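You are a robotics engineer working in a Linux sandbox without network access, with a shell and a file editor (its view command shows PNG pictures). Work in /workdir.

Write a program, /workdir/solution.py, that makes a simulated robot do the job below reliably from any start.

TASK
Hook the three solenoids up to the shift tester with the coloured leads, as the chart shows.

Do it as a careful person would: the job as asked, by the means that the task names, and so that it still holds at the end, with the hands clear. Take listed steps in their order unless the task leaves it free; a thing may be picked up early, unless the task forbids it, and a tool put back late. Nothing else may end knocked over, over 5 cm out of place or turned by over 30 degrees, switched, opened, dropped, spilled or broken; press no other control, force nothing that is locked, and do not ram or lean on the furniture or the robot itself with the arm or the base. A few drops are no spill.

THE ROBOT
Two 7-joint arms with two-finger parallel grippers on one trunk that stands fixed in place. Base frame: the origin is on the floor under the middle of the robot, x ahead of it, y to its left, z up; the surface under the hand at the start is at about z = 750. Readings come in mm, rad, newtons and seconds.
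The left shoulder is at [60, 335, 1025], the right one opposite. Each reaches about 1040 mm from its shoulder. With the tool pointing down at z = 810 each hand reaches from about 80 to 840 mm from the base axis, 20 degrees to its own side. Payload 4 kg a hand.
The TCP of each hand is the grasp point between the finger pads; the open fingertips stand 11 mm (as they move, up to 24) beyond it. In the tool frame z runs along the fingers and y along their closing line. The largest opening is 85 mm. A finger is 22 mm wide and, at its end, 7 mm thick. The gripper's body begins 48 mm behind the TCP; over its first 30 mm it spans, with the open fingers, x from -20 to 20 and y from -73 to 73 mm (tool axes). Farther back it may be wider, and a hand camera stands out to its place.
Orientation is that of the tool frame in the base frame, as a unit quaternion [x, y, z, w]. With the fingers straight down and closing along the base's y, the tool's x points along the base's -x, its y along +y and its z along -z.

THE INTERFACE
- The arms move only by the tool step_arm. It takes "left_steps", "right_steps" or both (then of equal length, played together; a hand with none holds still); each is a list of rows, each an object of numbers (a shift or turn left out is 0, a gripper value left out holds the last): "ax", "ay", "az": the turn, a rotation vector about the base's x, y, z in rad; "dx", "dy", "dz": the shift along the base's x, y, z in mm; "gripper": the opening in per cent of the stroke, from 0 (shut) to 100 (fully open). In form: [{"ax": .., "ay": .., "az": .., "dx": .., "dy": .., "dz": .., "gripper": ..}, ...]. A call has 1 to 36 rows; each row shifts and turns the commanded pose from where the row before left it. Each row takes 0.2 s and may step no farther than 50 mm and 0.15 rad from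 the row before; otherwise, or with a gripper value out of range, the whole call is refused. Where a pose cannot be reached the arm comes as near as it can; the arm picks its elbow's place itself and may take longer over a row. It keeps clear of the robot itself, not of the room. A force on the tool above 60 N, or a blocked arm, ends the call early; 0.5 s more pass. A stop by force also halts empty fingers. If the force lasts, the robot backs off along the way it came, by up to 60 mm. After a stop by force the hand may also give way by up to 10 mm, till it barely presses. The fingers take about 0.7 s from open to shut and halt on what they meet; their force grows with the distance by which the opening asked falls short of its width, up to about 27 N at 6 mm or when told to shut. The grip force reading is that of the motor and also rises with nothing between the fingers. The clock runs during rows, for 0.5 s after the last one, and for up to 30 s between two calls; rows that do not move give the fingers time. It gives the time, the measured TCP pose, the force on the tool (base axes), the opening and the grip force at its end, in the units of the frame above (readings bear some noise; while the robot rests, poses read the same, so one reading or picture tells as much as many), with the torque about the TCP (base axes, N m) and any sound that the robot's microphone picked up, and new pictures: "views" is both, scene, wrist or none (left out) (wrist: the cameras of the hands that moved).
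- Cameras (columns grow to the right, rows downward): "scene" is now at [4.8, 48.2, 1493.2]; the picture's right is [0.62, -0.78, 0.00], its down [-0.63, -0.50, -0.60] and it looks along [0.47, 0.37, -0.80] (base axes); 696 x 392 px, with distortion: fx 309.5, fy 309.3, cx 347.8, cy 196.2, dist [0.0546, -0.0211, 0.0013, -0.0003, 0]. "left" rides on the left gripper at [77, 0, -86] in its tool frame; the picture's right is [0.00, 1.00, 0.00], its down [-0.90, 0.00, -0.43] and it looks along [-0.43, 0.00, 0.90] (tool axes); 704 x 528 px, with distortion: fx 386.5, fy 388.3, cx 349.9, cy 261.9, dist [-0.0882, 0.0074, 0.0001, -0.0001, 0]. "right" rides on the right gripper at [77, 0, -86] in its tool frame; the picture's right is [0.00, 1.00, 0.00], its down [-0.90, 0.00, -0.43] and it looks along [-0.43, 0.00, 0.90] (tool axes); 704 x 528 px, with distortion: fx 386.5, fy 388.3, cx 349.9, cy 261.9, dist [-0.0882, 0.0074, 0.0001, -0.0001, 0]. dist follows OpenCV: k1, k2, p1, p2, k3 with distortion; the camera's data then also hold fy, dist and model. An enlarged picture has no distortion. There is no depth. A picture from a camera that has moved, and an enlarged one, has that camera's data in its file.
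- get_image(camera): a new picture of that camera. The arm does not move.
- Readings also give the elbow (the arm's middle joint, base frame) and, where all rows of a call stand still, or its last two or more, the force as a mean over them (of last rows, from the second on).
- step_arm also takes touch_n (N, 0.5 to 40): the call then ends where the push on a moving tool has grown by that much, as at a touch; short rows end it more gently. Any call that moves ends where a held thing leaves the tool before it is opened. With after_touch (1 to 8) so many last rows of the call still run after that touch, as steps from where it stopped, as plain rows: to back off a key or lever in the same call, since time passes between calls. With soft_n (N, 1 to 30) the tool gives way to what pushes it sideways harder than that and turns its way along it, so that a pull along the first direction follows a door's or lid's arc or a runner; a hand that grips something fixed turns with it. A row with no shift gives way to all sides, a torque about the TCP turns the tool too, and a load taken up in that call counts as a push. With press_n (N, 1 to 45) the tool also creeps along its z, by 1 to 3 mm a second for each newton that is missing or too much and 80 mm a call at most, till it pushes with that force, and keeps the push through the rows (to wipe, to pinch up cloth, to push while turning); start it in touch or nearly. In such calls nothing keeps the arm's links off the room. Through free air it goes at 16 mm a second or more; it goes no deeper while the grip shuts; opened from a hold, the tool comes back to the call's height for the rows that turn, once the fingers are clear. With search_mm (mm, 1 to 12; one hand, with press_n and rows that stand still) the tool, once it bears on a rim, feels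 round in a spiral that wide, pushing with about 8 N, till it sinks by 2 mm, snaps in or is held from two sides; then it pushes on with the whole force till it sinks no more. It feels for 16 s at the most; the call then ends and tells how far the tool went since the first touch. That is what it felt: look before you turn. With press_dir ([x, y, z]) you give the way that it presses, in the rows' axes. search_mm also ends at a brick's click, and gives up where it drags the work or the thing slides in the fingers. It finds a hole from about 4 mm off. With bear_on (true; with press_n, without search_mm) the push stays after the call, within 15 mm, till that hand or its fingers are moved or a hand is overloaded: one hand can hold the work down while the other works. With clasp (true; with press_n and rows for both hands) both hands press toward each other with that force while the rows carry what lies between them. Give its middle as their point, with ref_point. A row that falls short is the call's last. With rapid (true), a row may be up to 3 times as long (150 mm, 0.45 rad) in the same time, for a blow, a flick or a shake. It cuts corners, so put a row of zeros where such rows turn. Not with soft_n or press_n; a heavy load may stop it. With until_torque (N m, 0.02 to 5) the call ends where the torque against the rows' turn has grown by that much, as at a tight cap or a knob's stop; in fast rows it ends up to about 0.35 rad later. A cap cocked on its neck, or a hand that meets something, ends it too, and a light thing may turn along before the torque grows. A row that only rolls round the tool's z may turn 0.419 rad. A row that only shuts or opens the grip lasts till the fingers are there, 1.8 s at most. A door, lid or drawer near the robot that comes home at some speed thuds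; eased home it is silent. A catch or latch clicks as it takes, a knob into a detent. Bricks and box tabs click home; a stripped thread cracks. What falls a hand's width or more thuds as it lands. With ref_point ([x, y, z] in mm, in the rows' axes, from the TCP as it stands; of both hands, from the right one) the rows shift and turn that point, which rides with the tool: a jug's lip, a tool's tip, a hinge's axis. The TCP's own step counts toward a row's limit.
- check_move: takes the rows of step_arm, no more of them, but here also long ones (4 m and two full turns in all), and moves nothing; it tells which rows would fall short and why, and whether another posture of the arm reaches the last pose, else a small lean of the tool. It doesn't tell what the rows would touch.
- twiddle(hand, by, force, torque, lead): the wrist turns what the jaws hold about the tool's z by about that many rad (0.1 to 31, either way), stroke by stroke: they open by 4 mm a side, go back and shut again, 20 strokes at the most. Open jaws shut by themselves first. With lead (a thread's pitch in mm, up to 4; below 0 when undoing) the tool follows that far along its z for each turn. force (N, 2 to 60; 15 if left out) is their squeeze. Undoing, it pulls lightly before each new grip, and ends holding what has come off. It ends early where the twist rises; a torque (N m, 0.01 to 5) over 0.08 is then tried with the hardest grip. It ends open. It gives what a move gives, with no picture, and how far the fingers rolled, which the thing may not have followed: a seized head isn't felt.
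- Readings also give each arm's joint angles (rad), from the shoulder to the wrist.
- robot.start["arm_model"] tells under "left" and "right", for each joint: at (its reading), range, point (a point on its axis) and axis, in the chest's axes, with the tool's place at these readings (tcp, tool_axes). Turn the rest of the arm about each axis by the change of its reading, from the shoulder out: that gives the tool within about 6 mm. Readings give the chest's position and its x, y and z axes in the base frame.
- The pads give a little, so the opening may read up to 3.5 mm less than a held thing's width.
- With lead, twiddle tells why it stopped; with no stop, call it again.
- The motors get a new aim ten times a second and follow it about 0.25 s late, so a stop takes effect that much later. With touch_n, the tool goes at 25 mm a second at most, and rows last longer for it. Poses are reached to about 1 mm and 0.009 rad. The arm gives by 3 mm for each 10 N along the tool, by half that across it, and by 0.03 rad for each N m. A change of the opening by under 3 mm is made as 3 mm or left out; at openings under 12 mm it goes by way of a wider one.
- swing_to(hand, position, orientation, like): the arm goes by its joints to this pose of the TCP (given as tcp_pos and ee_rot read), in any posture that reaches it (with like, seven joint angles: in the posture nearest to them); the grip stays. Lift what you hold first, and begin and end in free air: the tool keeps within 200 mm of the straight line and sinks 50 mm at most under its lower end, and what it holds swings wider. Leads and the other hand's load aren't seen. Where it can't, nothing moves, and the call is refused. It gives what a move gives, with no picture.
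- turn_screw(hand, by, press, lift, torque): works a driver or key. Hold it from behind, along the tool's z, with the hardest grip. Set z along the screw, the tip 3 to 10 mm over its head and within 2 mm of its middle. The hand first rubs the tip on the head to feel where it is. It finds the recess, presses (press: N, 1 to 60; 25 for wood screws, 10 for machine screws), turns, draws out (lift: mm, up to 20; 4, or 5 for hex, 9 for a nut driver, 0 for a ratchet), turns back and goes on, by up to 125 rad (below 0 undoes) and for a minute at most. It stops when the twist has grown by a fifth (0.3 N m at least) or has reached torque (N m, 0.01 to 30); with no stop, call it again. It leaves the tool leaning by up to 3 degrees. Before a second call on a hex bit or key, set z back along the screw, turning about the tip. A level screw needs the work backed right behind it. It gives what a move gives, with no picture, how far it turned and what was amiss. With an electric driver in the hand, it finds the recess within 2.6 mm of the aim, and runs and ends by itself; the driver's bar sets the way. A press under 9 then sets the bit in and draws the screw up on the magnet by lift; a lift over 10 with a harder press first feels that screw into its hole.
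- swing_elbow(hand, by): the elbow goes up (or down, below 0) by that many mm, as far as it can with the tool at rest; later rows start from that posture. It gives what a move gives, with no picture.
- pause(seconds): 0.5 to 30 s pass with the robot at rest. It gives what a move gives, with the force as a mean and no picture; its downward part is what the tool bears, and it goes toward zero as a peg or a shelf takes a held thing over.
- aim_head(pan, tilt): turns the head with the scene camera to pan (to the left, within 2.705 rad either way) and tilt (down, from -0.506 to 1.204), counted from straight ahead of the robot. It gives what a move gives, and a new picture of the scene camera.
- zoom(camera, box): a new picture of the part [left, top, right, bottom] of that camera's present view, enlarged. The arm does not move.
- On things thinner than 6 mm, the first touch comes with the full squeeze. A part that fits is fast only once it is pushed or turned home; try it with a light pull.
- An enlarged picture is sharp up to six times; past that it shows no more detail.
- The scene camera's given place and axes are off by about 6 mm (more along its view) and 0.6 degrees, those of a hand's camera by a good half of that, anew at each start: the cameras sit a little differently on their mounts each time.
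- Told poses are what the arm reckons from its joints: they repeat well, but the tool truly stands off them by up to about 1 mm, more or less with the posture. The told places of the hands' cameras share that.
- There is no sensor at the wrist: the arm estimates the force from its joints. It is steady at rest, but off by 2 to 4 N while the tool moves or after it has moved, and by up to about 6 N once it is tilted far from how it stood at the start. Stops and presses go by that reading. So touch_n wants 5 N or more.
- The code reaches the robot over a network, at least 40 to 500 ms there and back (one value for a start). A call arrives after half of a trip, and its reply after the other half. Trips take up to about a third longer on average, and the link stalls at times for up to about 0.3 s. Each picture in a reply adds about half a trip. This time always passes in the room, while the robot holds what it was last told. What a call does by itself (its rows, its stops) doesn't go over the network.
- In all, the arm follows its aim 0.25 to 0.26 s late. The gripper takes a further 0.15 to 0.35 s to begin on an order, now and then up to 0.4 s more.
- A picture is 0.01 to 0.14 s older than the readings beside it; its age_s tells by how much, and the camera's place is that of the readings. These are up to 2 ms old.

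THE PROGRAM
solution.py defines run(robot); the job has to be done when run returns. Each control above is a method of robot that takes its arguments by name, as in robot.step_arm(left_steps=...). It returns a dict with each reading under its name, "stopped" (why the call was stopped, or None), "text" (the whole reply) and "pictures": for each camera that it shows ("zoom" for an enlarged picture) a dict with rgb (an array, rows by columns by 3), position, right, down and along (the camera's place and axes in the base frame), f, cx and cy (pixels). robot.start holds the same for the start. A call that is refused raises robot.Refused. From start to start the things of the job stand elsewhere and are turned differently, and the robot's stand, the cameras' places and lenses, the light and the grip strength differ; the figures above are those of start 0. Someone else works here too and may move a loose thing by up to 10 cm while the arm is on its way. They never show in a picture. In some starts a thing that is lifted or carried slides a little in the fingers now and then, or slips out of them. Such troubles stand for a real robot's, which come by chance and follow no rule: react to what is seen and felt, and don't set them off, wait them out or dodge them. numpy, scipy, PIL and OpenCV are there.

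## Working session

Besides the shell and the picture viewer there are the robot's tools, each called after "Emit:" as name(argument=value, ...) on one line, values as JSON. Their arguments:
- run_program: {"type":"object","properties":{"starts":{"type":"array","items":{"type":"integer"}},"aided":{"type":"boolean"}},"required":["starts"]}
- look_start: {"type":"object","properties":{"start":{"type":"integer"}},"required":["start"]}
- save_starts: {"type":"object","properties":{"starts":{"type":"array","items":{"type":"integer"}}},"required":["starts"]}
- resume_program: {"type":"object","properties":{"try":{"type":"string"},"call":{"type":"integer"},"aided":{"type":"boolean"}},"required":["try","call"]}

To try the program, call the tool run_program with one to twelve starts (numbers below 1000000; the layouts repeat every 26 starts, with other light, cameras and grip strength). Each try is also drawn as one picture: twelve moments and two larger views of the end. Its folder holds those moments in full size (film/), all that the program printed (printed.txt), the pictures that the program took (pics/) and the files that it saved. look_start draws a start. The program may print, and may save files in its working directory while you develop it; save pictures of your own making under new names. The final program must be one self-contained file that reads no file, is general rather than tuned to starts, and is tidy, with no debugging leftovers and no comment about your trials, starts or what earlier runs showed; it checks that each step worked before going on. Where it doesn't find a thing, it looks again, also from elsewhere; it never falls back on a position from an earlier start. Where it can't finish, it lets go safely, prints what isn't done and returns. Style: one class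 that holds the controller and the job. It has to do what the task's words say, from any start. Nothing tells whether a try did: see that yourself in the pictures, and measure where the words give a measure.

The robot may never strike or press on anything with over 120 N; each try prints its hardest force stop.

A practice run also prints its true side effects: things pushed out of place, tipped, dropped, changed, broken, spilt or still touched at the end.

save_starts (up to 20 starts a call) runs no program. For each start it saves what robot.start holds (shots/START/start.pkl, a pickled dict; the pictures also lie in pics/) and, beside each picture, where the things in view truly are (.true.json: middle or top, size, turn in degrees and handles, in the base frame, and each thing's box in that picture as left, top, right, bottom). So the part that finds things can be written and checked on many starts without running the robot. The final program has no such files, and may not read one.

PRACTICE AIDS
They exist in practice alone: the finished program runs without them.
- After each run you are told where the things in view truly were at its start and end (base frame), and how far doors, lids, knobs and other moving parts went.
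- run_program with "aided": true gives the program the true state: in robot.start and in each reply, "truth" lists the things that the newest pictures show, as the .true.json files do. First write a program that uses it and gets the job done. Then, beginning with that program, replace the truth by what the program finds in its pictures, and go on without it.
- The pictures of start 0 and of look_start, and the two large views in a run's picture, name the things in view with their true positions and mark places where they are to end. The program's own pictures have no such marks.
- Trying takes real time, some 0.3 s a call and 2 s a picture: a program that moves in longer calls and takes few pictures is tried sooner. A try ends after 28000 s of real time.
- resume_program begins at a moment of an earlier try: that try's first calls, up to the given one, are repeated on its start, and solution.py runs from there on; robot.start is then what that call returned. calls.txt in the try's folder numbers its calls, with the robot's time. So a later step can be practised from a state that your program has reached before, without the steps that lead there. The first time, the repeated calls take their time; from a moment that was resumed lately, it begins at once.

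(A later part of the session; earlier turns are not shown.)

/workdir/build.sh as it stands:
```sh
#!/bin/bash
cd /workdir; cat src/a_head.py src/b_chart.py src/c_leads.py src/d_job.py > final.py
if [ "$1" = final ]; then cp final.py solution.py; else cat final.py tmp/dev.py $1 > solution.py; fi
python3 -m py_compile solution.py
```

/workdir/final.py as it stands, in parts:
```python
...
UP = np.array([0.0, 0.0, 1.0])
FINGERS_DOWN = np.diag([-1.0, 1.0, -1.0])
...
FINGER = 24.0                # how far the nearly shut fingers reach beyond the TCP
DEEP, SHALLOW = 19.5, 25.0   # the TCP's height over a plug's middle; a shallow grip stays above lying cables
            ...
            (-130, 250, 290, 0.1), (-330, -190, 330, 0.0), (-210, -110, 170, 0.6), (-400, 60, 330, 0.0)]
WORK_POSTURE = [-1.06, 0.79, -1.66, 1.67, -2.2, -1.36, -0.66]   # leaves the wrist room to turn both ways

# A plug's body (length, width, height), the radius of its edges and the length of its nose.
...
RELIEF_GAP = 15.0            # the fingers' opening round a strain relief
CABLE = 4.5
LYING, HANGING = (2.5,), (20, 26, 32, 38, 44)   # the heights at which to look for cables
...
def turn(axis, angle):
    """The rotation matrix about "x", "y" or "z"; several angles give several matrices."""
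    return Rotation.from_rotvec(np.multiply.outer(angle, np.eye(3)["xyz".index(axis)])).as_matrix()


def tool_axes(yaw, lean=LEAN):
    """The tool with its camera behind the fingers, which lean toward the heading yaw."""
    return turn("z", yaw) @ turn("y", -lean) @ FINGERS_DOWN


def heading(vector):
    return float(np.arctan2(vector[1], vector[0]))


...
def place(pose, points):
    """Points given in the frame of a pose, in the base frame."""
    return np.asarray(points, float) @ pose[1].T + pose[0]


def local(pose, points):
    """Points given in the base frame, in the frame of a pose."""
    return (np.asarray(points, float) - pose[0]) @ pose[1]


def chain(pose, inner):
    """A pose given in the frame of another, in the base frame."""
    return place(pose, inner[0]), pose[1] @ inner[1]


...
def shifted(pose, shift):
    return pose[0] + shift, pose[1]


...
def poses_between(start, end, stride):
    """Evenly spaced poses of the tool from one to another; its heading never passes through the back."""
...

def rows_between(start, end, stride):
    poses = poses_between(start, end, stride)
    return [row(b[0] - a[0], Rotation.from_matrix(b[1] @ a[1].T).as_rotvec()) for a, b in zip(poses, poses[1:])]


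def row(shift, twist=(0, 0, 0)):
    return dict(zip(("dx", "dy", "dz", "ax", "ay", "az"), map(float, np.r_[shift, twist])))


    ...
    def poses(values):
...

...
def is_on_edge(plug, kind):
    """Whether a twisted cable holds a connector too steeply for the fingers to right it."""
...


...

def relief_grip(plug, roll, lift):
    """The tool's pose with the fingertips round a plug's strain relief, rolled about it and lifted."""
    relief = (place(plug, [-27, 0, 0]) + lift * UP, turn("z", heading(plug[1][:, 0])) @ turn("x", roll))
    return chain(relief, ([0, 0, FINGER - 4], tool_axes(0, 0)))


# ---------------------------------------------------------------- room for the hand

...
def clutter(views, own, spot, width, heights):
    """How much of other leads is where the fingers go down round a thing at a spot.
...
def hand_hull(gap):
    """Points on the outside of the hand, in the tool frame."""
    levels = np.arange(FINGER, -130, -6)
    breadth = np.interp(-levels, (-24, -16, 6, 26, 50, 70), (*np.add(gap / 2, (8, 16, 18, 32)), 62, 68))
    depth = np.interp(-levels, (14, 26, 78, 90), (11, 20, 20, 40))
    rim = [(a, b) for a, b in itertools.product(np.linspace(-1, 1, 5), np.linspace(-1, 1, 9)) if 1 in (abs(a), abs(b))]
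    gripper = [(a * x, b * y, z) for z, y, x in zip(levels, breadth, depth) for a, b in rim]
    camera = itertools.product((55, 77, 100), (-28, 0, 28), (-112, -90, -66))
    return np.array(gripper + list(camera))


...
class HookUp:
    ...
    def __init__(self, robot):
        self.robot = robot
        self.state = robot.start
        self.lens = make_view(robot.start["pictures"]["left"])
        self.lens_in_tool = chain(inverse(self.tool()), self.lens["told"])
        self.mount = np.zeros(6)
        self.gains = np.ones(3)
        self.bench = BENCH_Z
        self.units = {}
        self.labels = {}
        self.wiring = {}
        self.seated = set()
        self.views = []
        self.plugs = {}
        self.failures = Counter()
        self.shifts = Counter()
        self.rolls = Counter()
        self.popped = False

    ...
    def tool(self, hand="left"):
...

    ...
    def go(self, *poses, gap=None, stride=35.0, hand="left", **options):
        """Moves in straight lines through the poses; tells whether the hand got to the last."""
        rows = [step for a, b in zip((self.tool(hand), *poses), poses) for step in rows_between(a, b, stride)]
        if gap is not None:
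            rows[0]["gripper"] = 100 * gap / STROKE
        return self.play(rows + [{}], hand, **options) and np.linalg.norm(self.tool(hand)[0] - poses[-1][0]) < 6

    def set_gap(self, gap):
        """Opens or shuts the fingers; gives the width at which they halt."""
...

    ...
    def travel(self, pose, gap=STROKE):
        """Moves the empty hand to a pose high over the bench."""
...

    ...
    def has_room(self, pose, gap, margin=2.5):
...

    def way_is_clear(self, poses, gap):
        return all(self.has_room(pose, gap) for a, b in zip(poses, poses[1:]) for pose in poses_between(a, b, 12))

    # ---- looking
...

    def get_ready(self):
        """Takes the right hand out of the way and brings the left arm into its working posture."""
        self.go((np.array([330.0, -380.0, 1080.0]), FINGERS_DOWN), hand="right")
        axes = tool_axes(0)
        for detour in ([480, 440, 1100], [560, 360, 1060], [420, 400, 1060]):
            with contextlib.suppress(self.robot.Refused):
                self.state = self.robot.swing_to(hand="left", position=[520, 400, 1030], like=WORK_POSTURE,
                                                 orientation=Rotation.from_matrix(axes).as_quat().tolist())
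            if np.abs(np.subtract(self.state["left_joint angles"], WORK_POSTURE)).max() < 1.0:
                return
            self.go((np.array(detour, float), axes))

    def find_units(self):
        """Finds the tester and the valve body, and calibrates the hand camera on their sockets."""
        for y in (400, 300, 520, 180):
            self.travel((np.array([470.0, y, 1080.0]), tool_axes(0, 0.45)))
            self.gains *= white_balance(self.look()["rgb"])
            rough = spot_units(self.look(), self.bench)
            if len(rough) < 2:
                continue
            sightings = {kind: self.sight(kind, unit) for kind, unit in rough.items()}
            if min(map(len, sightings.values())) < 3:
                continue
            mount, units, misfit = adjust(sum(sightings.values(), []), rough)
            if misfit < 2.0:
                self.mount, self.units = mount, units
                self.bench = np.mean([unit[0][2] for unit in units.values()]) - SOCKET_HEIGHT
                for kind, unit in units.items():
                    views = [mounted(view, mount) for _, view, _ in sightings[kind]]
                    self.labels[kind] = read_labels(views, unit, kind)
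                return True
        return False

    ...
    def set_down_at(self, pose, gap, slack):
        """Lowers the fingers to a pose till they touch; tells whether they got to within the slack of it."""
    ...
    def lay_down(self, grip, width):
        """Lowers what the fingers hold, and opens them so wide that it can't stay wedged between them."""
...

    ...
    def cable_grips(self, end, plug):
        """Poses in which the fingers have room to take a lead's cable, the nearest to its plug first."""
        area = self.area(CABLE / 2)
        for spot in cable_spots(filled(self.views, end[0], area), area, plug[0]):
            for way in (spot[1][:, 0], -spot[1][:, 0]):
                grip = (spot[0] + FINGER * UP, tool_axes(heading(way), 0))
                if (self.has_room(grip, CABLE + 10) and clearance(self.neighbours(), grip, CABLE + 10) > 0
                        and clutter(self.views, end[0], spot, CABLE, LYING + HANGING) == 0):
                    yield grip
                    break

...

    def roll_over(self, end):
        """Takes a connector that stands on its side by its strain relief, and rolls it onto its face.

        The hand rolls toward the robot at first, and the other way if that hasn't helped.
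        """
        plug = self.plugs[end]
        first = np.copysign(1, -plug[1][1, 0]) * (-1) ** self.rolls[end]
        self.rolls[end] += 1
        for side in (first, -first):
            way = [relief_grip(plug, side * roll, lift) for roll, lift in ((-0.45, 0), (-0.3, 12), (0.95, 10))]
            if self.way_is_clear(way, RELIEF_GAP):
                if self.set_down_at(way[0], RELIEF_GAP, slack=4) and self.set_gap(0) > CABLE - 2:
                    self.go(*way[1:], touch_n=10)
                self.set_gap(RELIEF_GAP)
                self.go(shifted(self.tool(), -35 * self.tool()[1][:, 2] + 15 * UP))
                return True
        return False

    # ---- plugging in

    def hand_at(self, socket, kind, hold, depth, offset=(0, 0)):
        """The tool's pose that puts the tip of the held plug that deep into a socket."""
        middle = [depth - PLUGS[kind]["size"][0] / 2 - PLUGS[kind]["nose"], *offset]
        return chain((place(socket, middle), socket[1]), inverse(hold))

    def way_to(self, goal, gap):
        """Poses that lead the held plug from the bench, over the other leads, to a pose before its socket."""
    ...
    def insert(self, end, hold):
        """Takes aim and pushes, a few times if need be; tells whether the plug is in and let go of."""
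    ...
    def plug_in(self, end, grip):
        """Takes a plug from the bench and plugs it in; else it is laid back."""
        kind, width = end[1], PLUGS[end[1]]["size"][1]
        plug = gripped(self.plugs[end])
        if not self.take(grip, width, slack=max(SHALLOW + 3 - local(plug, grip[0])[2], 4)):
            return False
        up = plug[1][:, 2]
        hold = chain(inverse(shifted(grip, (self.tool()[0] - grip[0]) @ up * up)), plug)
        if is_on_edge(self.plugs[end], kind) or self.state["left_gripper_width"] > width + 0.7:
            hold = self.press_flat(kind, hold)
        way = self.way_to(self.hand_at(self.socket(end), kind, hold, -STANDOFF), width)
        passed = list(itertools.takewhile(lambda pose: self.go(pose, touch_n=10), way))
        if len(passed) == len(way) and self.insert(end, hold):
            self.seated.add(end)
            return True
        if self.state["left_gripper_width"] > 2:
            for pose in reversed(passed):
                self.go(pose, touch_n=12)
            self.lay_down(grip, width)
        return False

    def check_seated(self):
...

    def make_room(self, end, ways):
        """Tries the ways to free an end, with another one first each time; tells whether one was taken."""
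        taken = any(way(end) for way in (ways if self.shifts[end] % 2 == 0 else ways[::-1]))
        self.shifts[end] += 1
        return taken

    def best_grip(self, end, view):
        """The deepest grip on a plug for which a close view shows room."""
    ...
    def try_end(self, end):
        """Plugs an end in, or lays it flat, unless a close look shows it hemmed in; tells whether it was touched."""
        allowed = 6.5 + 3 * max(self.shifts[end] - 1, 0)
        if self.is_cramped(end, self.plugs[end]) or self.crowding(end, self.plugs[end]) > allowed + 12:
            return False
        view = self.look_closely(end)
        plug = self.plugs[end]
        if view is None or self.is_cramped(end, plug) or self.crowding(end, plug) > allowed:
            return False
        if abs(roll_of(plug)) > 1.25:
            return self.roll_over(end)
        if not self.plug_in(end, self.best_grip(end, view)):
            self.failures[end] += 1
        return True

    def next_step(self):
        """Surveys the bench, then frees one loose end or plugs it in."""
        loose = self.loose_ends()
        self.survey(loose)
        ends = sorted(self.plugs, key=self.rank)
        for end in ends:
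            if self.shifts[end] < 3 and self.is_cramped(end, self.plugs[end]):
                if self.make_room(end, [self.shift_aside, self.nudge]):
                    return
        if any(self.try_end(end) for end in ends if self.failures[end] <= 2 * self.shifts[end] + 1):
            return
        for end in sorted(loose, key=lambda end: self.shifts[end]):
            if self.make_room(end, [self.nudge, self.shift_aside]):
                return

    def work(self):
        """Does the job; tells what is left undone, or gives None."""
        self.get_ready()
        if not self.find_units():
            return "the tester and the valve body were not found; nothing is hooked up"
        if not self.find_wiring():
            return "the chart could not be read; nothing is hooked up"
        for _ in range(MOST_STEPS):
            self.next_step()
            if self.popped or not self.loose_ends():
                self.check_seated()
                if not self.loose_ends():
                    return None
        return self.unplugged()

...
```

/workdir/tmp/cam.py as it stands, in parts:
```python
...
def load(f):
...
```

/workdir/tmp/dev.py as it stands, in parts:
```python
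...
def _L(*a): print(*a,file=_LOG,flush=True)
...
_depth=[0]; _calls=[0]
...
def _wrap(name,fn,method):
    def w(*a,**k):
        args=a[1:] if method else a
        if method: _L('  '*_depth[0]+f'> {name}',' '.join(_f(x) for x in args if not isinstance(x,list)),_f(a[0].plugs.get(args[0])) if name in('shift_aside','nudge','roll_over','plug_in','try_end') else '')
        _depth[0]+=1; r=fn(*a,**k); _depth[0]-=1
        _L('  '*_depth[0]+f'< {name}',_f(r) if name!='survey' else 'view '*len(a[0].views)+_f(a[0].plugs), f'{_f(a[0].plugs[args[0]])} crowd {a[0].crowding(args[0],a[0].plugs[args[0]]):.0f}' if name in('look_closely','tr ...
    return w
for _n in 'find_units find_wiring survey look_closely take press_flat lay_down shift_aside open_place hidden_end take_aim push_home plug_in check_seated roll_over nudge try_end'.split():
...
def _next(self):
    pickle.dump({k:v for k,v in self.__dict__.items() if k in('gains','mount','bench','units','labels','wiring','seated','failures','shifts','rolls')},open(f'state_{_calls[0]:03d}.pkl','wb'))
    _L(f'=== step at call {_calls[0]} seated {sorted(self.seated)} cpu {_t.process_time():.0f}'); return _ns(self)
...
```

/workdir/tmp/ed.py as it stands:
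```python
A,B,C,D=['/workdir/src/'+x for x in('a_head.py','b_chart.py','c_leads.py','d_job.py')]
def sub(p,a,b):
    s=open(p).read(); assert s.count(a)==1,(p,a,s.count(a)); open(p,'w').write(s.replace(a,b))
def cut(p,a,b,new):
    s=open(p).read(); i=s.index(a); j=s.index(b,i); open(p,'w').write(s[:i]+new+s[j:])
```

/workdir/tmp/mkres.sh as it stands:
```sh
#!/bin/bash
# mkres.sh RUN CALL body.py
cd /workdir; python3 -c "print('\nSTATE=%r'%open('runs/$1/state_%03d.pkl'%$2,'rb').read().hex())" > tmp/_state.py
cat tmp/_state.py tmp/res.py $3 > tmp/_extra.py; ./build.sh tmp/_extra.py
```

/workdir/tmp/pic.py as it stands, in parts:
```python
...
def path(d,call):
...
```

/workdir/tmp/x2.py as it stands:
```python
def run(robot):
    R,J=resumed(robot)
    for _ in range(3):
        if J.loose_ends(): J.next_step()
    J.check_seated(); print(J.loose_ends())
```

```bash
cd /workdir; python3 - <<'E'
import sys; sys.path.insert(0,'tmp')
from ed import *
cut(D,'    def roll_over(self, end):','    # ---- plugging in','''    def roll_over(self, end):
        """Takes a connector that stands on its side by its strain relief, and rolls it onto its face.

        The hand rolls toward the robot first and the other way next time; where the arm needs the room,
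        it also turns the connector toward the units.
        """
        plug = self.plugs[end]
        relief, yaw = place(plug, [-27, 0, 0]), heading(plug[1][:, 0])
        first = np.copysign(1, -yaw) * (-1) ** self.failures[end]
        for side, last_yaw in itertools.product((first, -first), (yaw, 0.0)):
            way = [relief_grip(relief, yaw, -0.45 * side), relief_grip(relief + 20 * UP, yaw, -0.2 * side),
                   relief_grip(relief + 20 * UP, last_yaw, 0.3 * side), relief_grip(relief + 10 * UP, last_yaw, 0.95 * side)]
            away = shifted(way[-1], 15 * UP - 30 * way[-1][1][:, 2])
            if self.way_is_clear(way, RELIEF_GAP) and self.in_reach([*way, away]):
                if self.set_down_at(way[0], RELIEF_GAP, slack=4) and self.set_gap(0) > CABLE - 2:
                    self.go(*way[1:], touch_n=10)
                self.set_gap(RELIEF_GAP)
                self.go(shifted(self.tool(), away[0] - way[-1][0]), touch_n=10)
                return

''')
sub(D,'''            way = [relief_grip(relief, yaw, -0.45 * side), relief_grip(relief + 20 * UP, yaw, -0.2 * side),
                   relief_grip(relief + 20 * UP, last_yaw, 0.3 * side), relief_grip(relief + 10 * UP, last_yaw, 0.95 * side)]
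''','''            stages = ((0, yaw, -0.45), (20, yaw, -0.2), (20, last_yaw, 0.3), (10, last_yaw, 0.95))
            way = [relief_grip(relief + lift * UP, course, side * roll) for lift, course, roll in stages]
''')
sub(D,'''        self.rolls = Counter()
''','')
sub(D,'''            return self.roll_over(end)
        if not self.plug_in(end, self.best_grip(end, view)):
            self.failures[end] += 1
        return True
''','''            self.roll_over(end)
        else:
            self.plug_in(end, self.best_grip(end, view))
        self.failures[end] += end not in self.seated
        return True
''')
cut(C,'def relief_grip(plug','# ---------------------------------------------------------------- room for','''def relief_grip(middle, yaw, roll):
    """The tool's pose with the fingertips round a strain relief, rolled about it."""
    return chain((middle, turn("z", yaw) @ turn("x", roll)), ([0, 0, FINGER - 4], tool_axes(0, 0)))


''')
sub(A,'''    return [row(b[0] - a[0], Rotation.from_matrix(b[1] @ a[1].T).as_rotvec()) for a, b in zip(poses, poses[1:])]
''','''    return rows_through(poses)
''')
cut(A,'def rows_between','def row(shift','''def rows_through(poses):
    return [row(b[0] - a[0], Rotation.from_matrix(b[1] @ a[1].T).as_rotvec()) for a, b in itertools.pairwise(poses)]


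''')
sub(D,'''        rows = [step for a, b in zip((self.tool(hand), *poses), poses) for step in rows_between(a, b, stride)]
''','''        legs = itertools.pairwise((self.tool(hand), *poses))
        rows = [step for a, b in legs for step in rows_through(poses_between(a, b, stride))]
''')
sub(D,'''        return all(self.has_room(pose, gap) for a, b in zip(poses, poses[1:]) for pose in poses_between(a, b, 12))
''','''        return all(self.has_room(pose, gap) for a, b in itertools.pairwise(poses) for pose in poses_between(a, b, 12))

    def in_reach(self, poses):
        return "fall short" not in self.robot.check_move(left_steps=rows_through([self.tool(), *poses]))["text"]
''')
sub(C,'''    return np.array(gripper + list(camera))
''','''    wrist = [(50 * np.cos(a), 50 * np.sin(a), z) for z in range(-160, -340, -30) for a in np.arange(8) * np.pi / 4]
    return np.array([*gripper, *camera, *wrist])
''')
sub(C,'"""Points on the outside of the hand, in the tool frame."""','"""Points on the outside of the hand and wrist, in the tool frame."""')
sub(D,'''        if any(self.try_end(end) for end in ends if self.failures[end] <= 2 * self.shifts[end] + 1):
''','''        if any(self.try_end(end) for end in ends if self.is_due(end)):
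''')
sub(D,'''    def make_room(self, end, ways):''','''    def is_due(self, end):
        """Whether to try an end as it lies.

        A round plug waits till its lead's connector lies flat: once it is in, the lead can't be rolled.
        """
        flat = (end[0], "flat")
        ready = flat in (end, *self.seated) or (flat in self.plugs and not is_on_edge(self.plugs[flat], "flat"))
        return ready and self.failures[end] <= 2 * self.shifts[end] + 1

    def make_room(self, end, ways):''')
sub(D,'''        """Takes a plug from the bench and plugs it in; else it is laid back."""''','''        """Takes a plug from the bench and plugs it in; if that fails, it is laid back."""''')
sub(D,'''slack=max(SHALLOW + 3 - local(plug, grip[0])[2], 4)):
            return False
''','''slack=max(SHALLOW + 3 - local(plug, grip[0])[2], 4)):
            return
''')
sub(D,'''            self.seated.add(end)
            return True
        if self.state["left_gripper_width"] > 2:
            for pose in reversed(passed):
                self.go(pose, touch_n=12)
            self.lay_down(grip, width)
        return False
''','''            self.seated.add(end)
        elif self.state["left_gripper_width"] > 2:
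            for pose in reversed(passed):
                self.go(pose, touch_n=12)
            self.lay_down(grip, width)
''')
E
sed -i "s/'failures','shifts','rolls')/'failures','shifts')/" tmp/dev.py
python3 - <<'E'
p='/workdir/tmp/dev.py'; s=open(p).read()
s=s.replace("_depth[0]+=1; r=fn(*a,**k); _depth[0]-=1\n","_depth[0]+=1; r=fn(*a,**k); _depth[0]-=1\n        if name=='plug_in': _L('  '*_depth[0]+'< plug_in',args[0] in a[0].seated); return r\n")
open(p,'w').write(s)
E
tmp/mkres.sh 025_start52 286 tmp/x2.py; awk 'length>120{print FILENAME":"FNR": "length}' final.py
```

```text
(no output)
```

Emit:
resume_program(try="runs/025_start52", call=286, aided=true)

```text
start 52: the program ran to its end; ended at 631 s after 107 calls; force stops 0; side effects: none; picture: runs/028_start52/film.png
truly, at the start (base frame, mm): red test lead middle [593.0, 517.0, 753.0]; red round-pin plug middle [538.0, 719.0, 757.0], turned 12.0 degrees; red flat connector middle [649.0, 316.0, 757.0], turned -168.0 degrees; yellow test lead middle [598.0, 385.0, 754.0]; yellow round-pin plug middle [629.0, 593.0, 757.0], turned -10.0 degrees; yellow flat connector middle [574.0, 176.0, 757.0], turned 173.0 degrees; blue test lead middle [552.0, 383.0, 753.0]; blue round-pin plug middle [594.0, 586.0, 758.0], turned -18.0 degrees; blue flat connector middle [534.0, 174.0, 757.0], turned 176.0 degrees; scored rotor middle [570.0, -30.0, 787.0], turned -90.0 degrees; flange nut middle [550.0, -160.0, 801.0], turned -90.0 degrees; pump cover middle [550.0, -210.0, 799.0], turned -90.0 degrees; new rotor middle [550.0, -210.0, 796.0], turned -90.0 degrees
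truly, at the end (base frame, mm): red test lead middle [562.0, 457.0, 783.0]; red round-pin plug middle [646.0, 590.0, 798.0], turned -22.0 degrees; red flat connector middle [645.0, 315.0, 798.0], turned 90.0 degrees; yellow test lead middle [560.0, 412.0, 777.0]; yellow round-pin plug middle [646.0, 545.0, 798.0], turned -90.0 degrees; yellow flat connector middle [645.0, 271.0, 798.0], turned -91.0 degrees; blue test lead middle [539.0, 440.0, 774.0]; blue round-pin plug middle [645.0, 500.0, 798.0], turned -90.0 degrees; blue flat connector middle [645.0, 360.0, 798.0], turned -89.0 degrees; hook-up chart middle [889.0, 419.0, 908.0], turned -91.0 degrees; scored rotor middle [570.0, -30.0, 787.0], turned -90.0 degrees; pump cover middle [550.0, -210.0, 799.0], turned -90.0 degrees; scrap tray middle [570.0, -410.0, 766.0], turned -90.0 degrees; new rotor middle [550.0, -210.0, 796.0], turned -90.0 degrees; flange nut middle [550.0, -160.0, 801.0], turned -90.0 degrees
[]
```

```bash
cd /workdir; grep -v 'get_image' runs/028_start52/log.txt | grep -v 'T blue\|T yellow' | cut -c1-190 | awk '/> push_home/{p=1} /< push_home/{p=0} !p' | head -90
```

```text
=== step at call 1 seated [('blue', 'flat'), ('blue', 'round'), ('yellow', 'flat'), ('yellow', 'round')] cpu 1
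> survey  
  #2 463s p[630.4, 545.0, 890.5] F[-2.5, -1.2, -0.7] w22.0/0.0 
  #3 466s p[440.6, 429.8, 1089.6] F[2.2, -1.7, 0.6] w85.1/0.1 
  #5 468s p[360.3, 601.0, 1081.1] F[0.2, 2.4, 1.3] w85.1/0.1 
  #7 472s p[490.2, 259.8, 1059.2] F[0.8, -0.9, 1.1] w85.1/0.0 
  #9 476s p[530.3, 681.3, 1041.0] F[1.7, -0.3, 0.8] w85.1/0.0 
< survey view view view view {('red', 'round'):<[536.7, 726.5, 757.9] ypr[1.68, 0.0, 0.0]>, ('red', 'flat'):<[457.5, 321.9, 760.4] ypr[-1.962, 0.0, 1.571]>} 
> try_end (red, flat) <[457.5, 321.9, 760.4] ypr[-1.962, 0.0, 1.571]>
  > look_closely (red, flat) 
    #11 481s p[469.1, 350.0, 901.2] F[1.2, 1.0, 0.5] w85.1/0.0 
    #12 zoom 
      T red round-pin plug [537.0, 727.0, 757.0] 88.0 90 
      T red flat connector [457.0, 324.0, 760.0] -131.0 90 
  < look_closely view <[456.9, 323.1, 760.4] ypr[-1.962, 0.0, 1.571]> crowd 0
  > roll_over (red, flat) <[456.9, 323.1, 760.4] ypr[-1.962, 0.0, 1.571]>
    #13 check_move
    #14 check_move
    #15 485s p[485.3, 340.2, 891.0] F[1.0, 0.8, 0.3] w15.2/0.0 
    #16 486s p[485.3, 340.9, 839.8] F[-0.2, 2.2, 2.7] w15.2/0.0 
    #17 489s p[479.5, 342.6, 788.9] F[1.7, 1.4, 0.7] w15.2/0.1 
    #18 491s p[476.2, 345.0, 778.0] F[1.4, 1.4, 0.7] w15.2/0.1 
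    #19 493s p[476.3, 344.9, 778.2] F[1.2, 1.2, 1.0] w7.9/24.6 
    #20 499s p[466.7, 332.0, 782.9] F[1.3, -0.4, 1.6] w7.9/24.8 
    #21 501s p[466.6, 332.1, 783.0] F[1.1, -0.5, 1.7] w14.7/0.0 
    #22 503s p[466.7, 307.6, 815.5] F[-0.1, 0.7, 0.9] w14.7/0.0 
  < roll_over None 
< try_end True <[456.9, 323.1, 760.4] ypr[-1.962, 0.0, 1.571]> crowd 0
=== step at call 22 seated [('blue', 'flat'), ('blue', 'round'), ('yellow', 'flat'), ('yellow', 'round')] cpu 3
> survey  
  #23 505s p[466.4, 307.8, 890.5] F[0.8, 0.0, 0.1] w14.7/0.2 
  #24 508s p[440.6, 429.6, 1090.4] F[0.5, 1.3, 0.1] w85.1/0.2  [-1.25  0.15 -1.08  1.66 -3.03 -1.22  0.16]
  #26 510s p[359.7, 601.7, 1080.2] F[1.1, -0.5, 2.0] w85.1/0.1  [-1.5   0.29 -0.94  1.54 -2.96 -1.35  0.55]
  #28 514s p[491.3, 260.2, 1059.5] F[2.2, 2.6, -0.3] w85.1/0.1 
< survey view view view {('red', 'round'):<[544.6, 693.3, 757.9] ypr[1.68, 0.0, 0.0]>, ('red', 'flat'):<[491.5, 304.1, 757.9] ypr[-0.802, 0.0, 0.0]>} 
> try_end (red, flat) <[491.5, 304.1, 757.9] ypr[-0.802, 0.0, 0.0]>
  > look_closely (red, flat) 
    #30 517s p[469.5, 325.5, 899.0] F[0.9, 0.5, 1.5] w85.1/0.1 
    #31 zoom 
      T red round-pin plug [544.0, 693.0, 757.0] 174.0 90 
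      T red flat connector [489.0, 305.0, 762.0] 44.0 90 
  < look_closely view <[491.3, 303.9, 762.0] ypr[-0.802, -0.0, -0.884]> crowd 0
  > plug_in (red, flat) <[495.9, 312.6, 781.3] ypr[2.34, 0.0, -2.692]> <[491.3, 303.9, 762.0] ypr[-0.802, -0.0, -0.884]>
    > take <[495.9, 312.6, 781.3] ypr[2.34, 0.0, -2.692]> 20.00 
      #32 520s p[503.8, 319.6, 894.4] F[0.4, 1.3, 0.8] w30.4/0.0 
      #33 521s p[503.7, 320.7, 843.7] F[0.3, 1.2, 0.0] w30.4/0.0 
      #34 524s p[499.6, 315.9, 791.5] F[0.7, 2.6, 0.4] w30.4/0.0 
      #35 526s p[496.2, 312.7, 781.4] F[0.9, 3.5, 0.8] w30.4/0.1 
      #36 528s p[496.2, 312.7, 781.4] F[0.9, 3.5, 0.8] w23.1/25.5 
    < take True 
    > press_flat flat <[-3.0, 0.0, 21.6] ypr[3.142, 0.0, 3.142]> 
      #37 530s p[489.2, 306.6, 786.4] F[-1.0, 1.4, 1.1] w23.1/23.8 
      #38 532s p[489.2, 305.7, 781.7] F[-0.4, 1.8, 2.9] w23.1/24.7 stopped in row 6 (left hand): the force on the tool changed by as much as was asked; the commanded pose now li
      #39 535s p[490.1, 304.7, 774.5] F[-4.9, 2.9, 24.3] w20.0/24.0 
      #40 536s p[489.2, 305.5, 786.7] F[0.4, 0.6, 0.5] w20.0/25.1 
    < press_flat <[-3.0, 0.0, 16.7] ypr[3.131, -0.002, 3.141]> 
    #41 539s p[489.5, 305.8, 840.9] F[0.7, 0.9, 1.1] w20.0/24.8 
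    #42 543s p[566.3, 314.6, 839.8] F[-0.3, -0.3, 1.8] w20.0/25.0 
    #43 545s p[591.0, 315.7, 840.1] F[0.4, 0.1, 0.0] w20.0/24.8 
    #44 547s p[591.0, 315.4, 815.4] F[-1.2, 1.8, 1.3] w20.0/24.3 
    > take_aim (red, flat) <[-3.0, 0.0, 16.7] ypr[3.131, -0.002, 3.141]> 
      #45 zoom 
      T red round-pin plug [546.0, 678.0, 757.0] -175.0 90 
      T red flat connector [591.0, 315.0, 798.0] 89.0 90 
        fit <[0.1, 0.5, -0.1] ypr[0.0, -0.005, -0.0]> 0.039
      < see_held <[594.1, 315.9, 798.7] ypr[0.002, -0.005, 0.001]> 
      #46 zoom 
      T red round-pin plug [546.0, 678.0, 757.0] -175.0 90 
      T red flat connector [592.0, 315.0, 799.0] 89.0 90 
      socket 0.85 [-0.    0.29  0.39]
    < take_aim (<[660.0, 315.7, 798.8] ypr[0.002, 0.0, 0.0]>, <[-3.0, 0.5, 16.7] ypr[3.131, 0.003, 3.141]>) 
    < push_home True 
    #62 565s p[645.3, 315.2, 815.5] F[-0.3, 0.0, 1.3] w26.8/0.1 
    #63 567s p[639.5, 315.9, 847.5] F[0.4, 1.6, -0.4] w26.8/0.1 
  < plug_in True
< try_end True <[491.3, 303.9, 762.0] ypr[-0.802, -0.0, -0.884]> crowd 0
=== step at call 63 seated [('blue', 'flat'), ('blue', 'round'), ('red', 'flat'), ('yellow', 'flat'), ('yellow', 'round')] cpu 5
> survey  
  #64 568s p[639.5, 315.9, 889.8] F[-1.6, -0.3, 1.7] w26.8/0.0 
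  #65 571s p[440.8, 429.9, 1090.8] F[-0.8, 0.0, 0.4] w85.1/0.1  [-1.2   0.13 -1.    1.66 -3.07 -1.21  0.2 ]
  #67 574s p[359.9, 601.3, 1080.3] F[-0.4, -1.5, 0.6] w85.1/0.0  [-1.48  0.28 -0.91  1.54 -2.97 -1.35  0.56]
  #69 578s p[489.9, 259.3, 1060.1] F[1.9, 0.2, 2.2] w85.1/0.0 
< survey view view view {('red', 'round'):<[546.6, 678.1, 757.9] ypr[1.5, 0.0, 0.0]>} 
> try_end (red, round) <[546.6, 678.1, 757.9] ypr[1.5, 0.0, 0.0]>
  > look_closely (red, round) 
    #71 582s p[544.6, 647.8, 899.3] F[-0.5, 0.5, 1.5] w85.1/0.0 
    #72 zoom 
      T red round-pin plug [546.0, 678.0, 757.0] -175.0 90 
      T red flat connector [645.0, 315.0, 798.0] 90.0 89 
  < look_closely view <[546.3, 678.2, 757.9] ypr[1.5, 0.0, 0.0]> crowd 0
```

View /workdir/runs/028_start52/film.png

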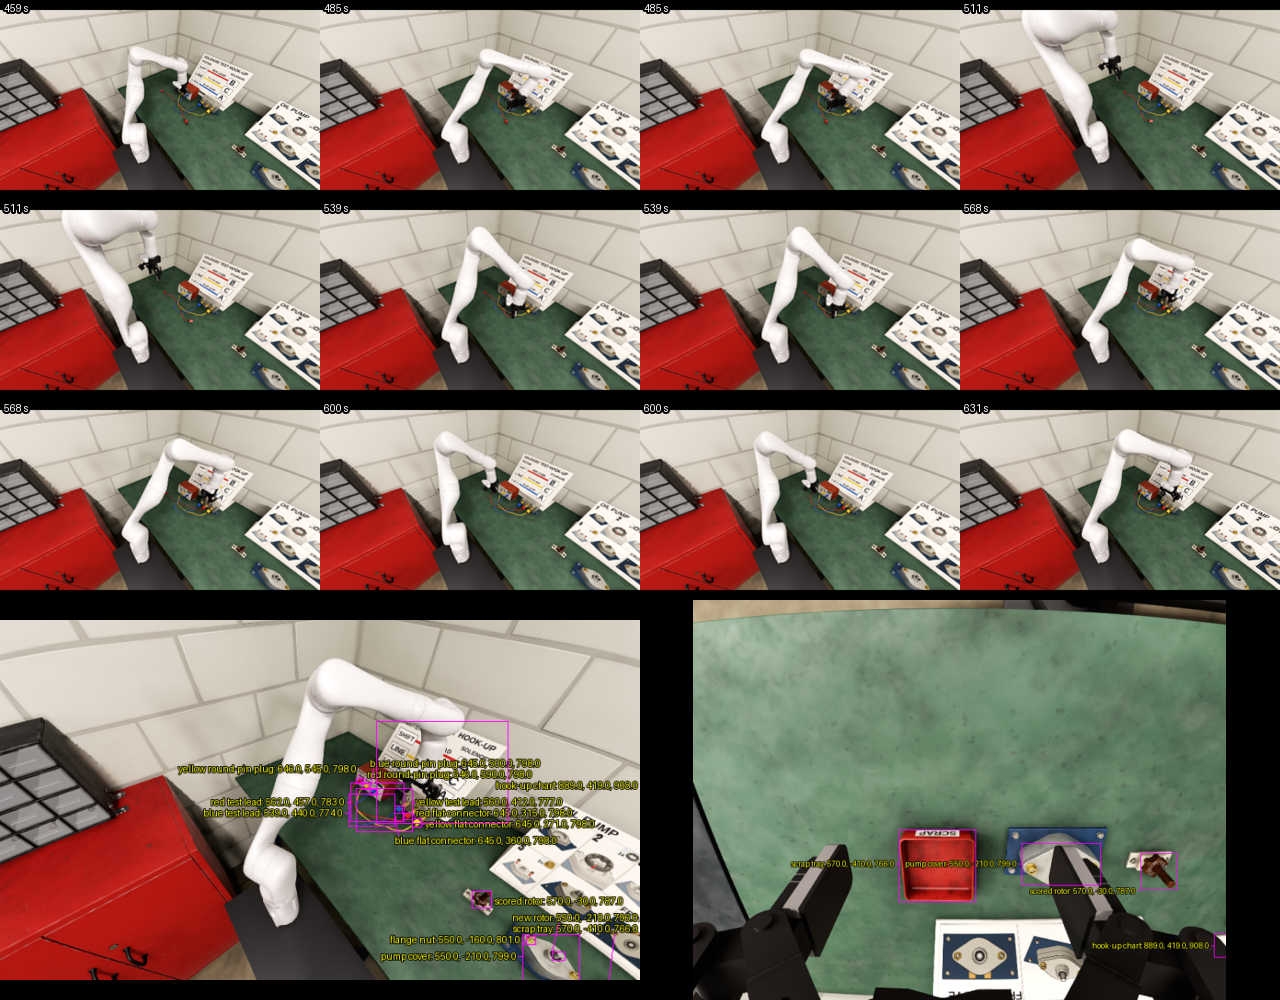

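```bash
cd /workdir; python3 - <<'E'
import pickle,glob
s=pickle.load(open(sorted(glob.glob('shots/*/start.pkl'))[0],'rb'))
m=s['arm_model']['left']
print({k:(v if k!='joints' else [j['range'] for j in v]) for k,v in m.items()} if isinstance(m,dict) else m)
E
grep -c "out of reach" runs/025_*/log.txt runs/017_*/log.txt | grep -v ':0'; grep -h '\[-\?[0-9. -]*\]$' runs/025_*/log.txt | grep '#' | grep -v '#2 ' | wc -l
```

```text
{'at': [0.08203, 0.15673, 0.56566, 1.40429, -0.08692, 1.60239, -2.66704], 'range': [[-3.05433, 3.05433], [-2.19911, 2.19911], [-3.05433, 3.05433], [0.03491, 2.53073], [-3.05433, 3.05433], [-2.04204, 2.04204], [-3.05433, 3.05433]], 'point': [[60.0, 330.0, -128.4], [60.4, 335.4, 0.0], [93.7, 339.0, 207.8], [129.3, 330.7, 415.1], [317.5, 420.3, 421.6], [411.7, 468.6, 425.1], [412.3, 468.2, 257.7]], 'axis': [[0.0, 0.0, -1.0], [0.082, 0.9966, 0.0], [0.1556, -0.0128, 0.9877], [-0.4584, 0.8848, 0.0837], [0.8887, 0.4572, 0.0337], [-0.4574, 0.8893, -0.0031], [0.0033, -0.0018, -1.0]], 'slides': [False, False, False, False, False, False, False], 'tcp': [412.8, 467.9, 115.6], 'tool_axes': [[-1.0, -0.0006, -0.0033], [-0.0005, 1.0, -0.0018], [0.0033, -0.0018, -1.0]]}
runs/025_start69/log.txt:2
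runs/025_start74/log.txt:1
11
```

```bash
cd /workdir; grep -B6 "out of reach" runs/025_start69/log.txt runs/025_start74/log.txt | cut -c1-330; python3 tmp/sum.py runs/025_start{62,57,60,76,53,56,67,69,74} | cut -c1-220
```

```text
runs/025_start69/log.txt-  #45 get_image
runs/025_start69/log.txt-< survey view view view {('yellow', 'round'):<[441.4, 590.3, 757.3] ypr[1.76, 0.0, 0.0]>, ('red', 'round'):<[673.1, 463.4, 757.3] ypr[1.74, 0.0, 0.0]>, ('blue', 'flat'):<[625.1, 257.9, 757.3] ypr[-0.722, 0.0, 0.0]>, ('yellow', 'flat'):<[524.0, 175.5, 757.3] ypr[-1.382, 0.0, 0.0]>, ('blue', 'round'):<[582
runs/025_start69/log.txt-> shift_aside (red, flat) <[743.2, 46.2, 757.3] ypr[-1.422, 0.0, 0.0]>
runs/025_start69/log.txt-  > open_place (red, flat) <[743.2, 46.2, 757.3] ypr[-1.422, 0.0, 0.0]> <[739.8, 87.6, 773.8] ypr[-1.291, 0.0, 3.142]> 
runs/025_start69/log.txt-  < open_place <[664.8, 87.6, 773.8] ypr[-1.291, 0.0, 3.142]> 
runs/025_start69/log.txt-  > take <[739.8, 87.6, 770.3] ypr[-1.291, 0.0, 3.142]> 4.50 
runs/025_start69/log.txt:    #46 101s p[734.1, 89.7, 888.9] F[-0.4, 0.4, -0.3] w14.4/0.1  left hand out of reach, approached as far as the arm can: row 17 (row 17: joint 4 at its end (1 is at the shoulder); short by 7.0 mm and 0.035 rad)
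--
runs/025_start69/log.txt-      T red flat connector [743.0, 49.0, 757.0] -171.0 90 
runs/025_start69/log.txt-      T yellow round-pin plug [442.0, 591.0, 757.0] 11.0 90 
runs/025_start69/log.txt-      T yellow flat connector [525.0, 178.0, 757.0] -169.0 90 
runs/025_start69/log.txt-      T blue round-pin plug [583.0, 596.0, 757.0] -51.0 90 
runs/025_start69/log.txt-      T blue flat connector [625.0, 260.0, 757.0] -131.0 90
runs/025_start69/log.txt-  < look_closely view <[743.1, 46.7, 757.3] ypr[-1.402, 0.0, -0.0]> crowd 0
runs/025_start69/log.txt:  #56 120s p[740.1, 59.6, 898.8] F[0.1, 0.0, -0.7] w0.0/20.9  left hand out of reach, approached as far as the arm can: row 2 (row 2: joint 4 at its end (1 is at the shoulder); short by 4.0 mm and 0.035 rad)
--
runs/025_start74/log.txt-      T red flat connector [652.0, 139.0, 757.0] -143.0 90 
runs/025_start74/log.txt-      T yellow round-pin plug [496.0, 587.0, 757.0] 0.0 90 
runs/025_start74/log.txt-      T yellow flat connector [495.0, 165.0, 757.0] 180.0 90 
runs/025_start74/log.txt-      T blue round-pin plug [705.0, 657.0, 757.0] -39.0 90 
runs/025_start74/log.txt-      T blue flat connector [574.0, 273.0, 757.0] 169.0 90
runs/025_start74/log.txt-  < look_closely view <[704.4, 657.0, 757.5] ypr[0.9, 0.0, 0.0]> crowd 0
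runs/025_start74/log.txt:  #72 152s p[701.7, 654.1, 900.3] F[-0.9, -1.4, -0.3] w0.0/26.8  left hand out of reach, approached as far as the arm can: row 3 (row 3: joint 4 at its end (1 is at the shoulder); short by 4.0 mm and 0.035 rad)
runs/025_start62 grip 37.3 end 525s All three leads are hooked up as the chart shows.
 adj 0.27) wiring True
  c23 52s: v3/6 shif bF(663,140,-1.4)
  c38 90s: v7/5 plug bF(587,173,-1.7) [-0.2,0.9,2.8 0.21 e0.04] IN 15N
  c83 173s: v3/5 plug rF(594,211,-1.5) IN 16N
  c121 235s: v3/4 skip bR(552,600,1.8)c20 skip rR(536,575,1.8)c8 plug yF(532,203,-1.7) MISS#15313N IN 15N
  c173 321s: v3/3 plug yR(594,525,1.3) IN 17N
  c211 384s: v3/2 skip bR(552,593,1.6)c22 plug rR(537,568,1.7) IN 16N
  c252 449s: v3/1 plug bR(559,604,1.8) IN 16N check T T T T T T
runs/025_start57 grip 35.9 end 490s All three leads are hooked up as the chart shows.
 adj 0.31) wiring True
  c23 46s: v3/6 shif rF(608,200,-1.7)
  c38 85s: v3/6 shif bR(619,449,1.0)
  c54 122s: v3/6 plug bF(634,76,-1.2) IN 15N
  c92 188s: v3/5 plug bR(541,480,1.0) IN 11N
  c129 245s: v3/4 plug rF(556,223,-1.5) IN 15N
  c166 302s: v3/3 plug rR(466,558,1.8) IN 14N
  c206 363s: v3/2 plug yF(481,235,-1.5) IN 16N
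  c245 422s: v3/1 plug yR(443,499,1.8) IN 14N check T T T T T T
runs/025_start60 grip 32.9 end 480s All three leads are hooked up as the chart shows.
 adj 0.24) wiring True
  c23 47s: v3/6 shif rF(683,218,-1.5)
  c38 82s: v3/6 plug bF(603,259,-1.5) IN 16N
  c77 141s: v3/5 shif bR(694,595,1.0)
  c93 181s: v3/5 plug bR(598,515,0.7) [-1.5,-0.3,2.6 -0.09 e0.03] IN 16N
  c131 242s: v3/4 plug rF(549,178,-1.6) IN 17N
  c169 300s: v3/3 plug rR(614,562,1.3) IN 16N
  c207 356s: v3/2 plug yF(457,203,-1.7) IN 16N
  c244 415s: v3/1 plug yR(505,500,1.7) IN 16N check T T T T T T
runs/025_start76 grip 41.7 end 416s All three leads are hooked up as the chart shows.
 adj 0.21) wiring True
  c23 45s: v3/6 shif bF(686,162,-1.3)
  c38 82s: v3/6 plug bF(613,271,-0.8) IN 16N
  c75 134s: v3/5 plug rF(719,75,-1.4) IN 16N
  c113 192s: v3/4 plug rR(643,523,1.2) IN 19N
  c152 245s: v3/3 plug bR(533,590,1.6) IN 18N
  c190 302s: v3/2 plug yF(500,237,-1.9) [-0.2,-0.2,-4.1 -0.20 e0.04] IN 16N
  c230 357s: v3/1 plug yR(585,522,1.4) IN 16N check T T T T T T
runs/025_start53 grip 41.8 end 660s All three leads are hooked up as the chart shows.
 adj 0.48) wiring True
  c23 53s: v3/6 shif rF(600,263,-1.7)
  c38 94s: v3/6 shif bR(605,648,1.4)
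  c54 135s: v3/6 shif rR(628,671,0.5)
  c70 178s: v3/6 plug bF(556,239,-1.5) IN 16N
  c107 249s: v3/5 skip bR(557,660,0.8)c8 plug rF(506,372,-1.0) IN 18N
  c151 327s: v3/4 skip bR(557,647,1.1)c11 skip rR(547,666,1.2)c27 plug yF(493,214,-1.5) IN 16N
  c190 400s: v3/3 skip bR(558,648,1.1)c13 skip rR(546,666,1.2)c26 plug yR(460,606,1.7) IN 15N
  c229 472s: v3/2 skip bR(558,647,1.1)c12 skip rR(546,666,1.2)c26 shif bR(558,647,1.1)
  c247 514s: v3/2 plug bR(537,609,1.1) IN 15N
  c286 583s: v3/1 plug rR(511,620,1.1) IN 14N check T T T T T T
runs/025_start56 grip 30.6 end 529s All three leads are hooked up as the chart shows.
 adj 0.22) wiring True
  c23 55s: v3/6 shif bR(605,453,1.6)
  c38 94s: v6/6 plug bF(613,58,-1.1) IN 17N
  c86 182s: v3/5 plug bR(585,429,0.2) IN 17N
  c129 249s: v3/4 plug rF(555,198,-1.8) MISS#16014N IN 17N
  c181 329s: v3/3 plug rR(543,573,1.5) IN 15N
  c219 392s: v3/2 plug yF(508,250,-1.7) IN 16N
  c256 455s: v3/1 plug yR(566,529,1.4) IN 16N check T T T T T T
runs/025_start67 grip 35.9 end 410s All three leads are hooked up as the chart shows.
 adj 0.93) wiring True
  c23 45s: v3/6 shif rF(624,213,-1.4)
  c38 79s: v3/6 plug bF(515,55,-1.7) IN 17N
  c77 138s: v3/5 plug bR(561,516,1.2) [2.4,1.7,0.0 0.01 e0.03] IN 16N
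  c118 193s: v3/4 plug rF(549,140,-1.5) IN 16N
  c155 244s: v3/3 plug rR(583,562,1.3) IN 15N
  c193 296s: v3/2 plug yF(425,242,-1.7) IN 17N
  c231 351s: v3/1 plug yR(478,508,1.6) IN 16N check T T T T T T
runs/025_start69 grip 27.4 end 488s All three leads are hooked up as the chart shows.
 adj 0.41) wiring True
  c23 45s: v3/6 shif bF(687,144,-1.3)
  c38 82s: v3/6 shif rF(743,46,-1.4) SHORT#46 TAKEFAIL#47
  c47 102s: v3/6 nudg rF(744,46,-1.4) SHORT#56
  c56 120s: v3/6 shif rF(743,46,-1.4)
  c71 158s: v3/6 plug bF(627,259,-0.7) IN 17N
  c110 210s: v3/5 skip rF(699,105,-0.6)c0 plug rR(581,453,1.3) IN 16N
  c150 266s: v3/4 plug rF(652,164,-1.0) IN 16N
  c188 319s: v3/3 plug bR(577,590,1.3) IN 16N
  c225 374s: v3/2 plug yF(525,176,-1.3) IN 16N
  c262 425s: v3/1 plug yR(460,484,1.9) IN 15N check T T T T T T
runs/025_start74 grip 32.8 end 588s All three leads are hooked up as the chart shows.
 adj 0.44) wiring True
  c23 48s: v3/6 shif bR(693,641,1.3)
  c38 79s: v3/6 shif rR(676,529,1.5)
  c54 116s: v7/5 nudg bR(704,656,0.9) SHORT#72
  c76 161s: v7/5 plug rF(653,137,-0.9) IN 16N
  c122 235s: v3/5 plug rR(610,502,0.5) [-1.5,0.0,3.1 0.06 e0.04] MISS#15314N IN 14N
  c174 299s: v3/4 skip bF(572,269,-1.8 roll-0.4)c0 plug yF(494,163,-1.6) IN 16N
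  c214 357s: v3/3 plug yR(495,550,1.8) IN 17N
  c252 412s: v3/2 plug bF(572,270,-1.7) IN 15N
  c289 465s: v3/1 shif bR(671,640,1.0) TAKEFAIL#301
  c301 488s: v3/1 skip bR(670,639,1.0)c0 shif bR(670,639,1.0)
  c317 527s: v3/1 plug bR(601,535,0.7) IN 16N check T T T T T T
```

```bash
cd /workdir; python3 - <<'E'
import sys; sys.path.insert(0,'tmp')
from ed import *
cut(D,'    def get_ready(self):','    def find_units','''    def take_posture(self):
        """Brings the left arm into its working posture."""
        position, axes = np.array([520.0, 400.0, 1030.0]), tool_axes(0)
        for detour in ([-40, 40, 70], [40, -40, 30], [-100, 0, 30]):
            with contextlib.suppress(self.robot.Refused):
                self.state = self.robot.swing_to(hand="left", position=position.tolist(), like=WORK_POSTURE,
                                                 orientation=Rotation.from_matrix(axes).as_quat().tolist())
            if np.abs(np.subtract(self.state["left_joint angles"], WORK_POSTURE)).max() < 1.0:
                return
            self.go((position + detour, axes))

''')
sub(D,'''        position, axes = np.array([520.0, 400.0, 1030.0]), tool_axes(0)
''','''        position, axes = WORK_POSITION, tool_axes(0)
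''')
sub(A,'''WORK_POSTURE = [-1.06, 0.79, -1.66, 1.67, -2.2, -1.36, -0.66]   # leaves the wrist room to turn both ways
''','''# The left arm's joint angles at a position over the bench; they leave the wrist room to turn both ways.
WORK_POSTURE, WORK_POSITION = [-1.06, 0.79, -1.66, 1.67, -2.2, -1.36, -0.66], np.array([520.0, 400.0, 1030.0])
RIGHT_REST = np.array([330.0, -380.0, 1080.0])   # here the right hand is out of the way
''')
sub(D,'''        self.get_ready()
''','''        self.go((RIGHT_REST, FINGERS_DOWN), hand="right")
        self.take_posture()
''')
sub(D,'''                self.go(shifted(self.tool(), away[0] - way[-1][0]), touch_n=10)
                return
''','''                self.go(shifted(self.tool(), away[0] - way[-1][0]), touch_n=10)
                self.travel((WORK_POSITION, tool_axes(0)))
                self.take_posture()
                return
''')
sub(D,'''                        and clutter(self.views, end[0], spot, CABLE, LYING + HANGING) == 0):
''','''                        and clutter(self.views, end[0], spot, CABLE, LYING + HANGING) == 0
                        and self.in_reach([shifted(grip, 115 * UP), grip])):
''')
E
./build.sh; awk 'length>120{print FILENAME":"FNR": "length}' final.py; cp -r src tmp/src_v6; cp final.py tmp/final_v6.py
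```

```text
(no output)
```

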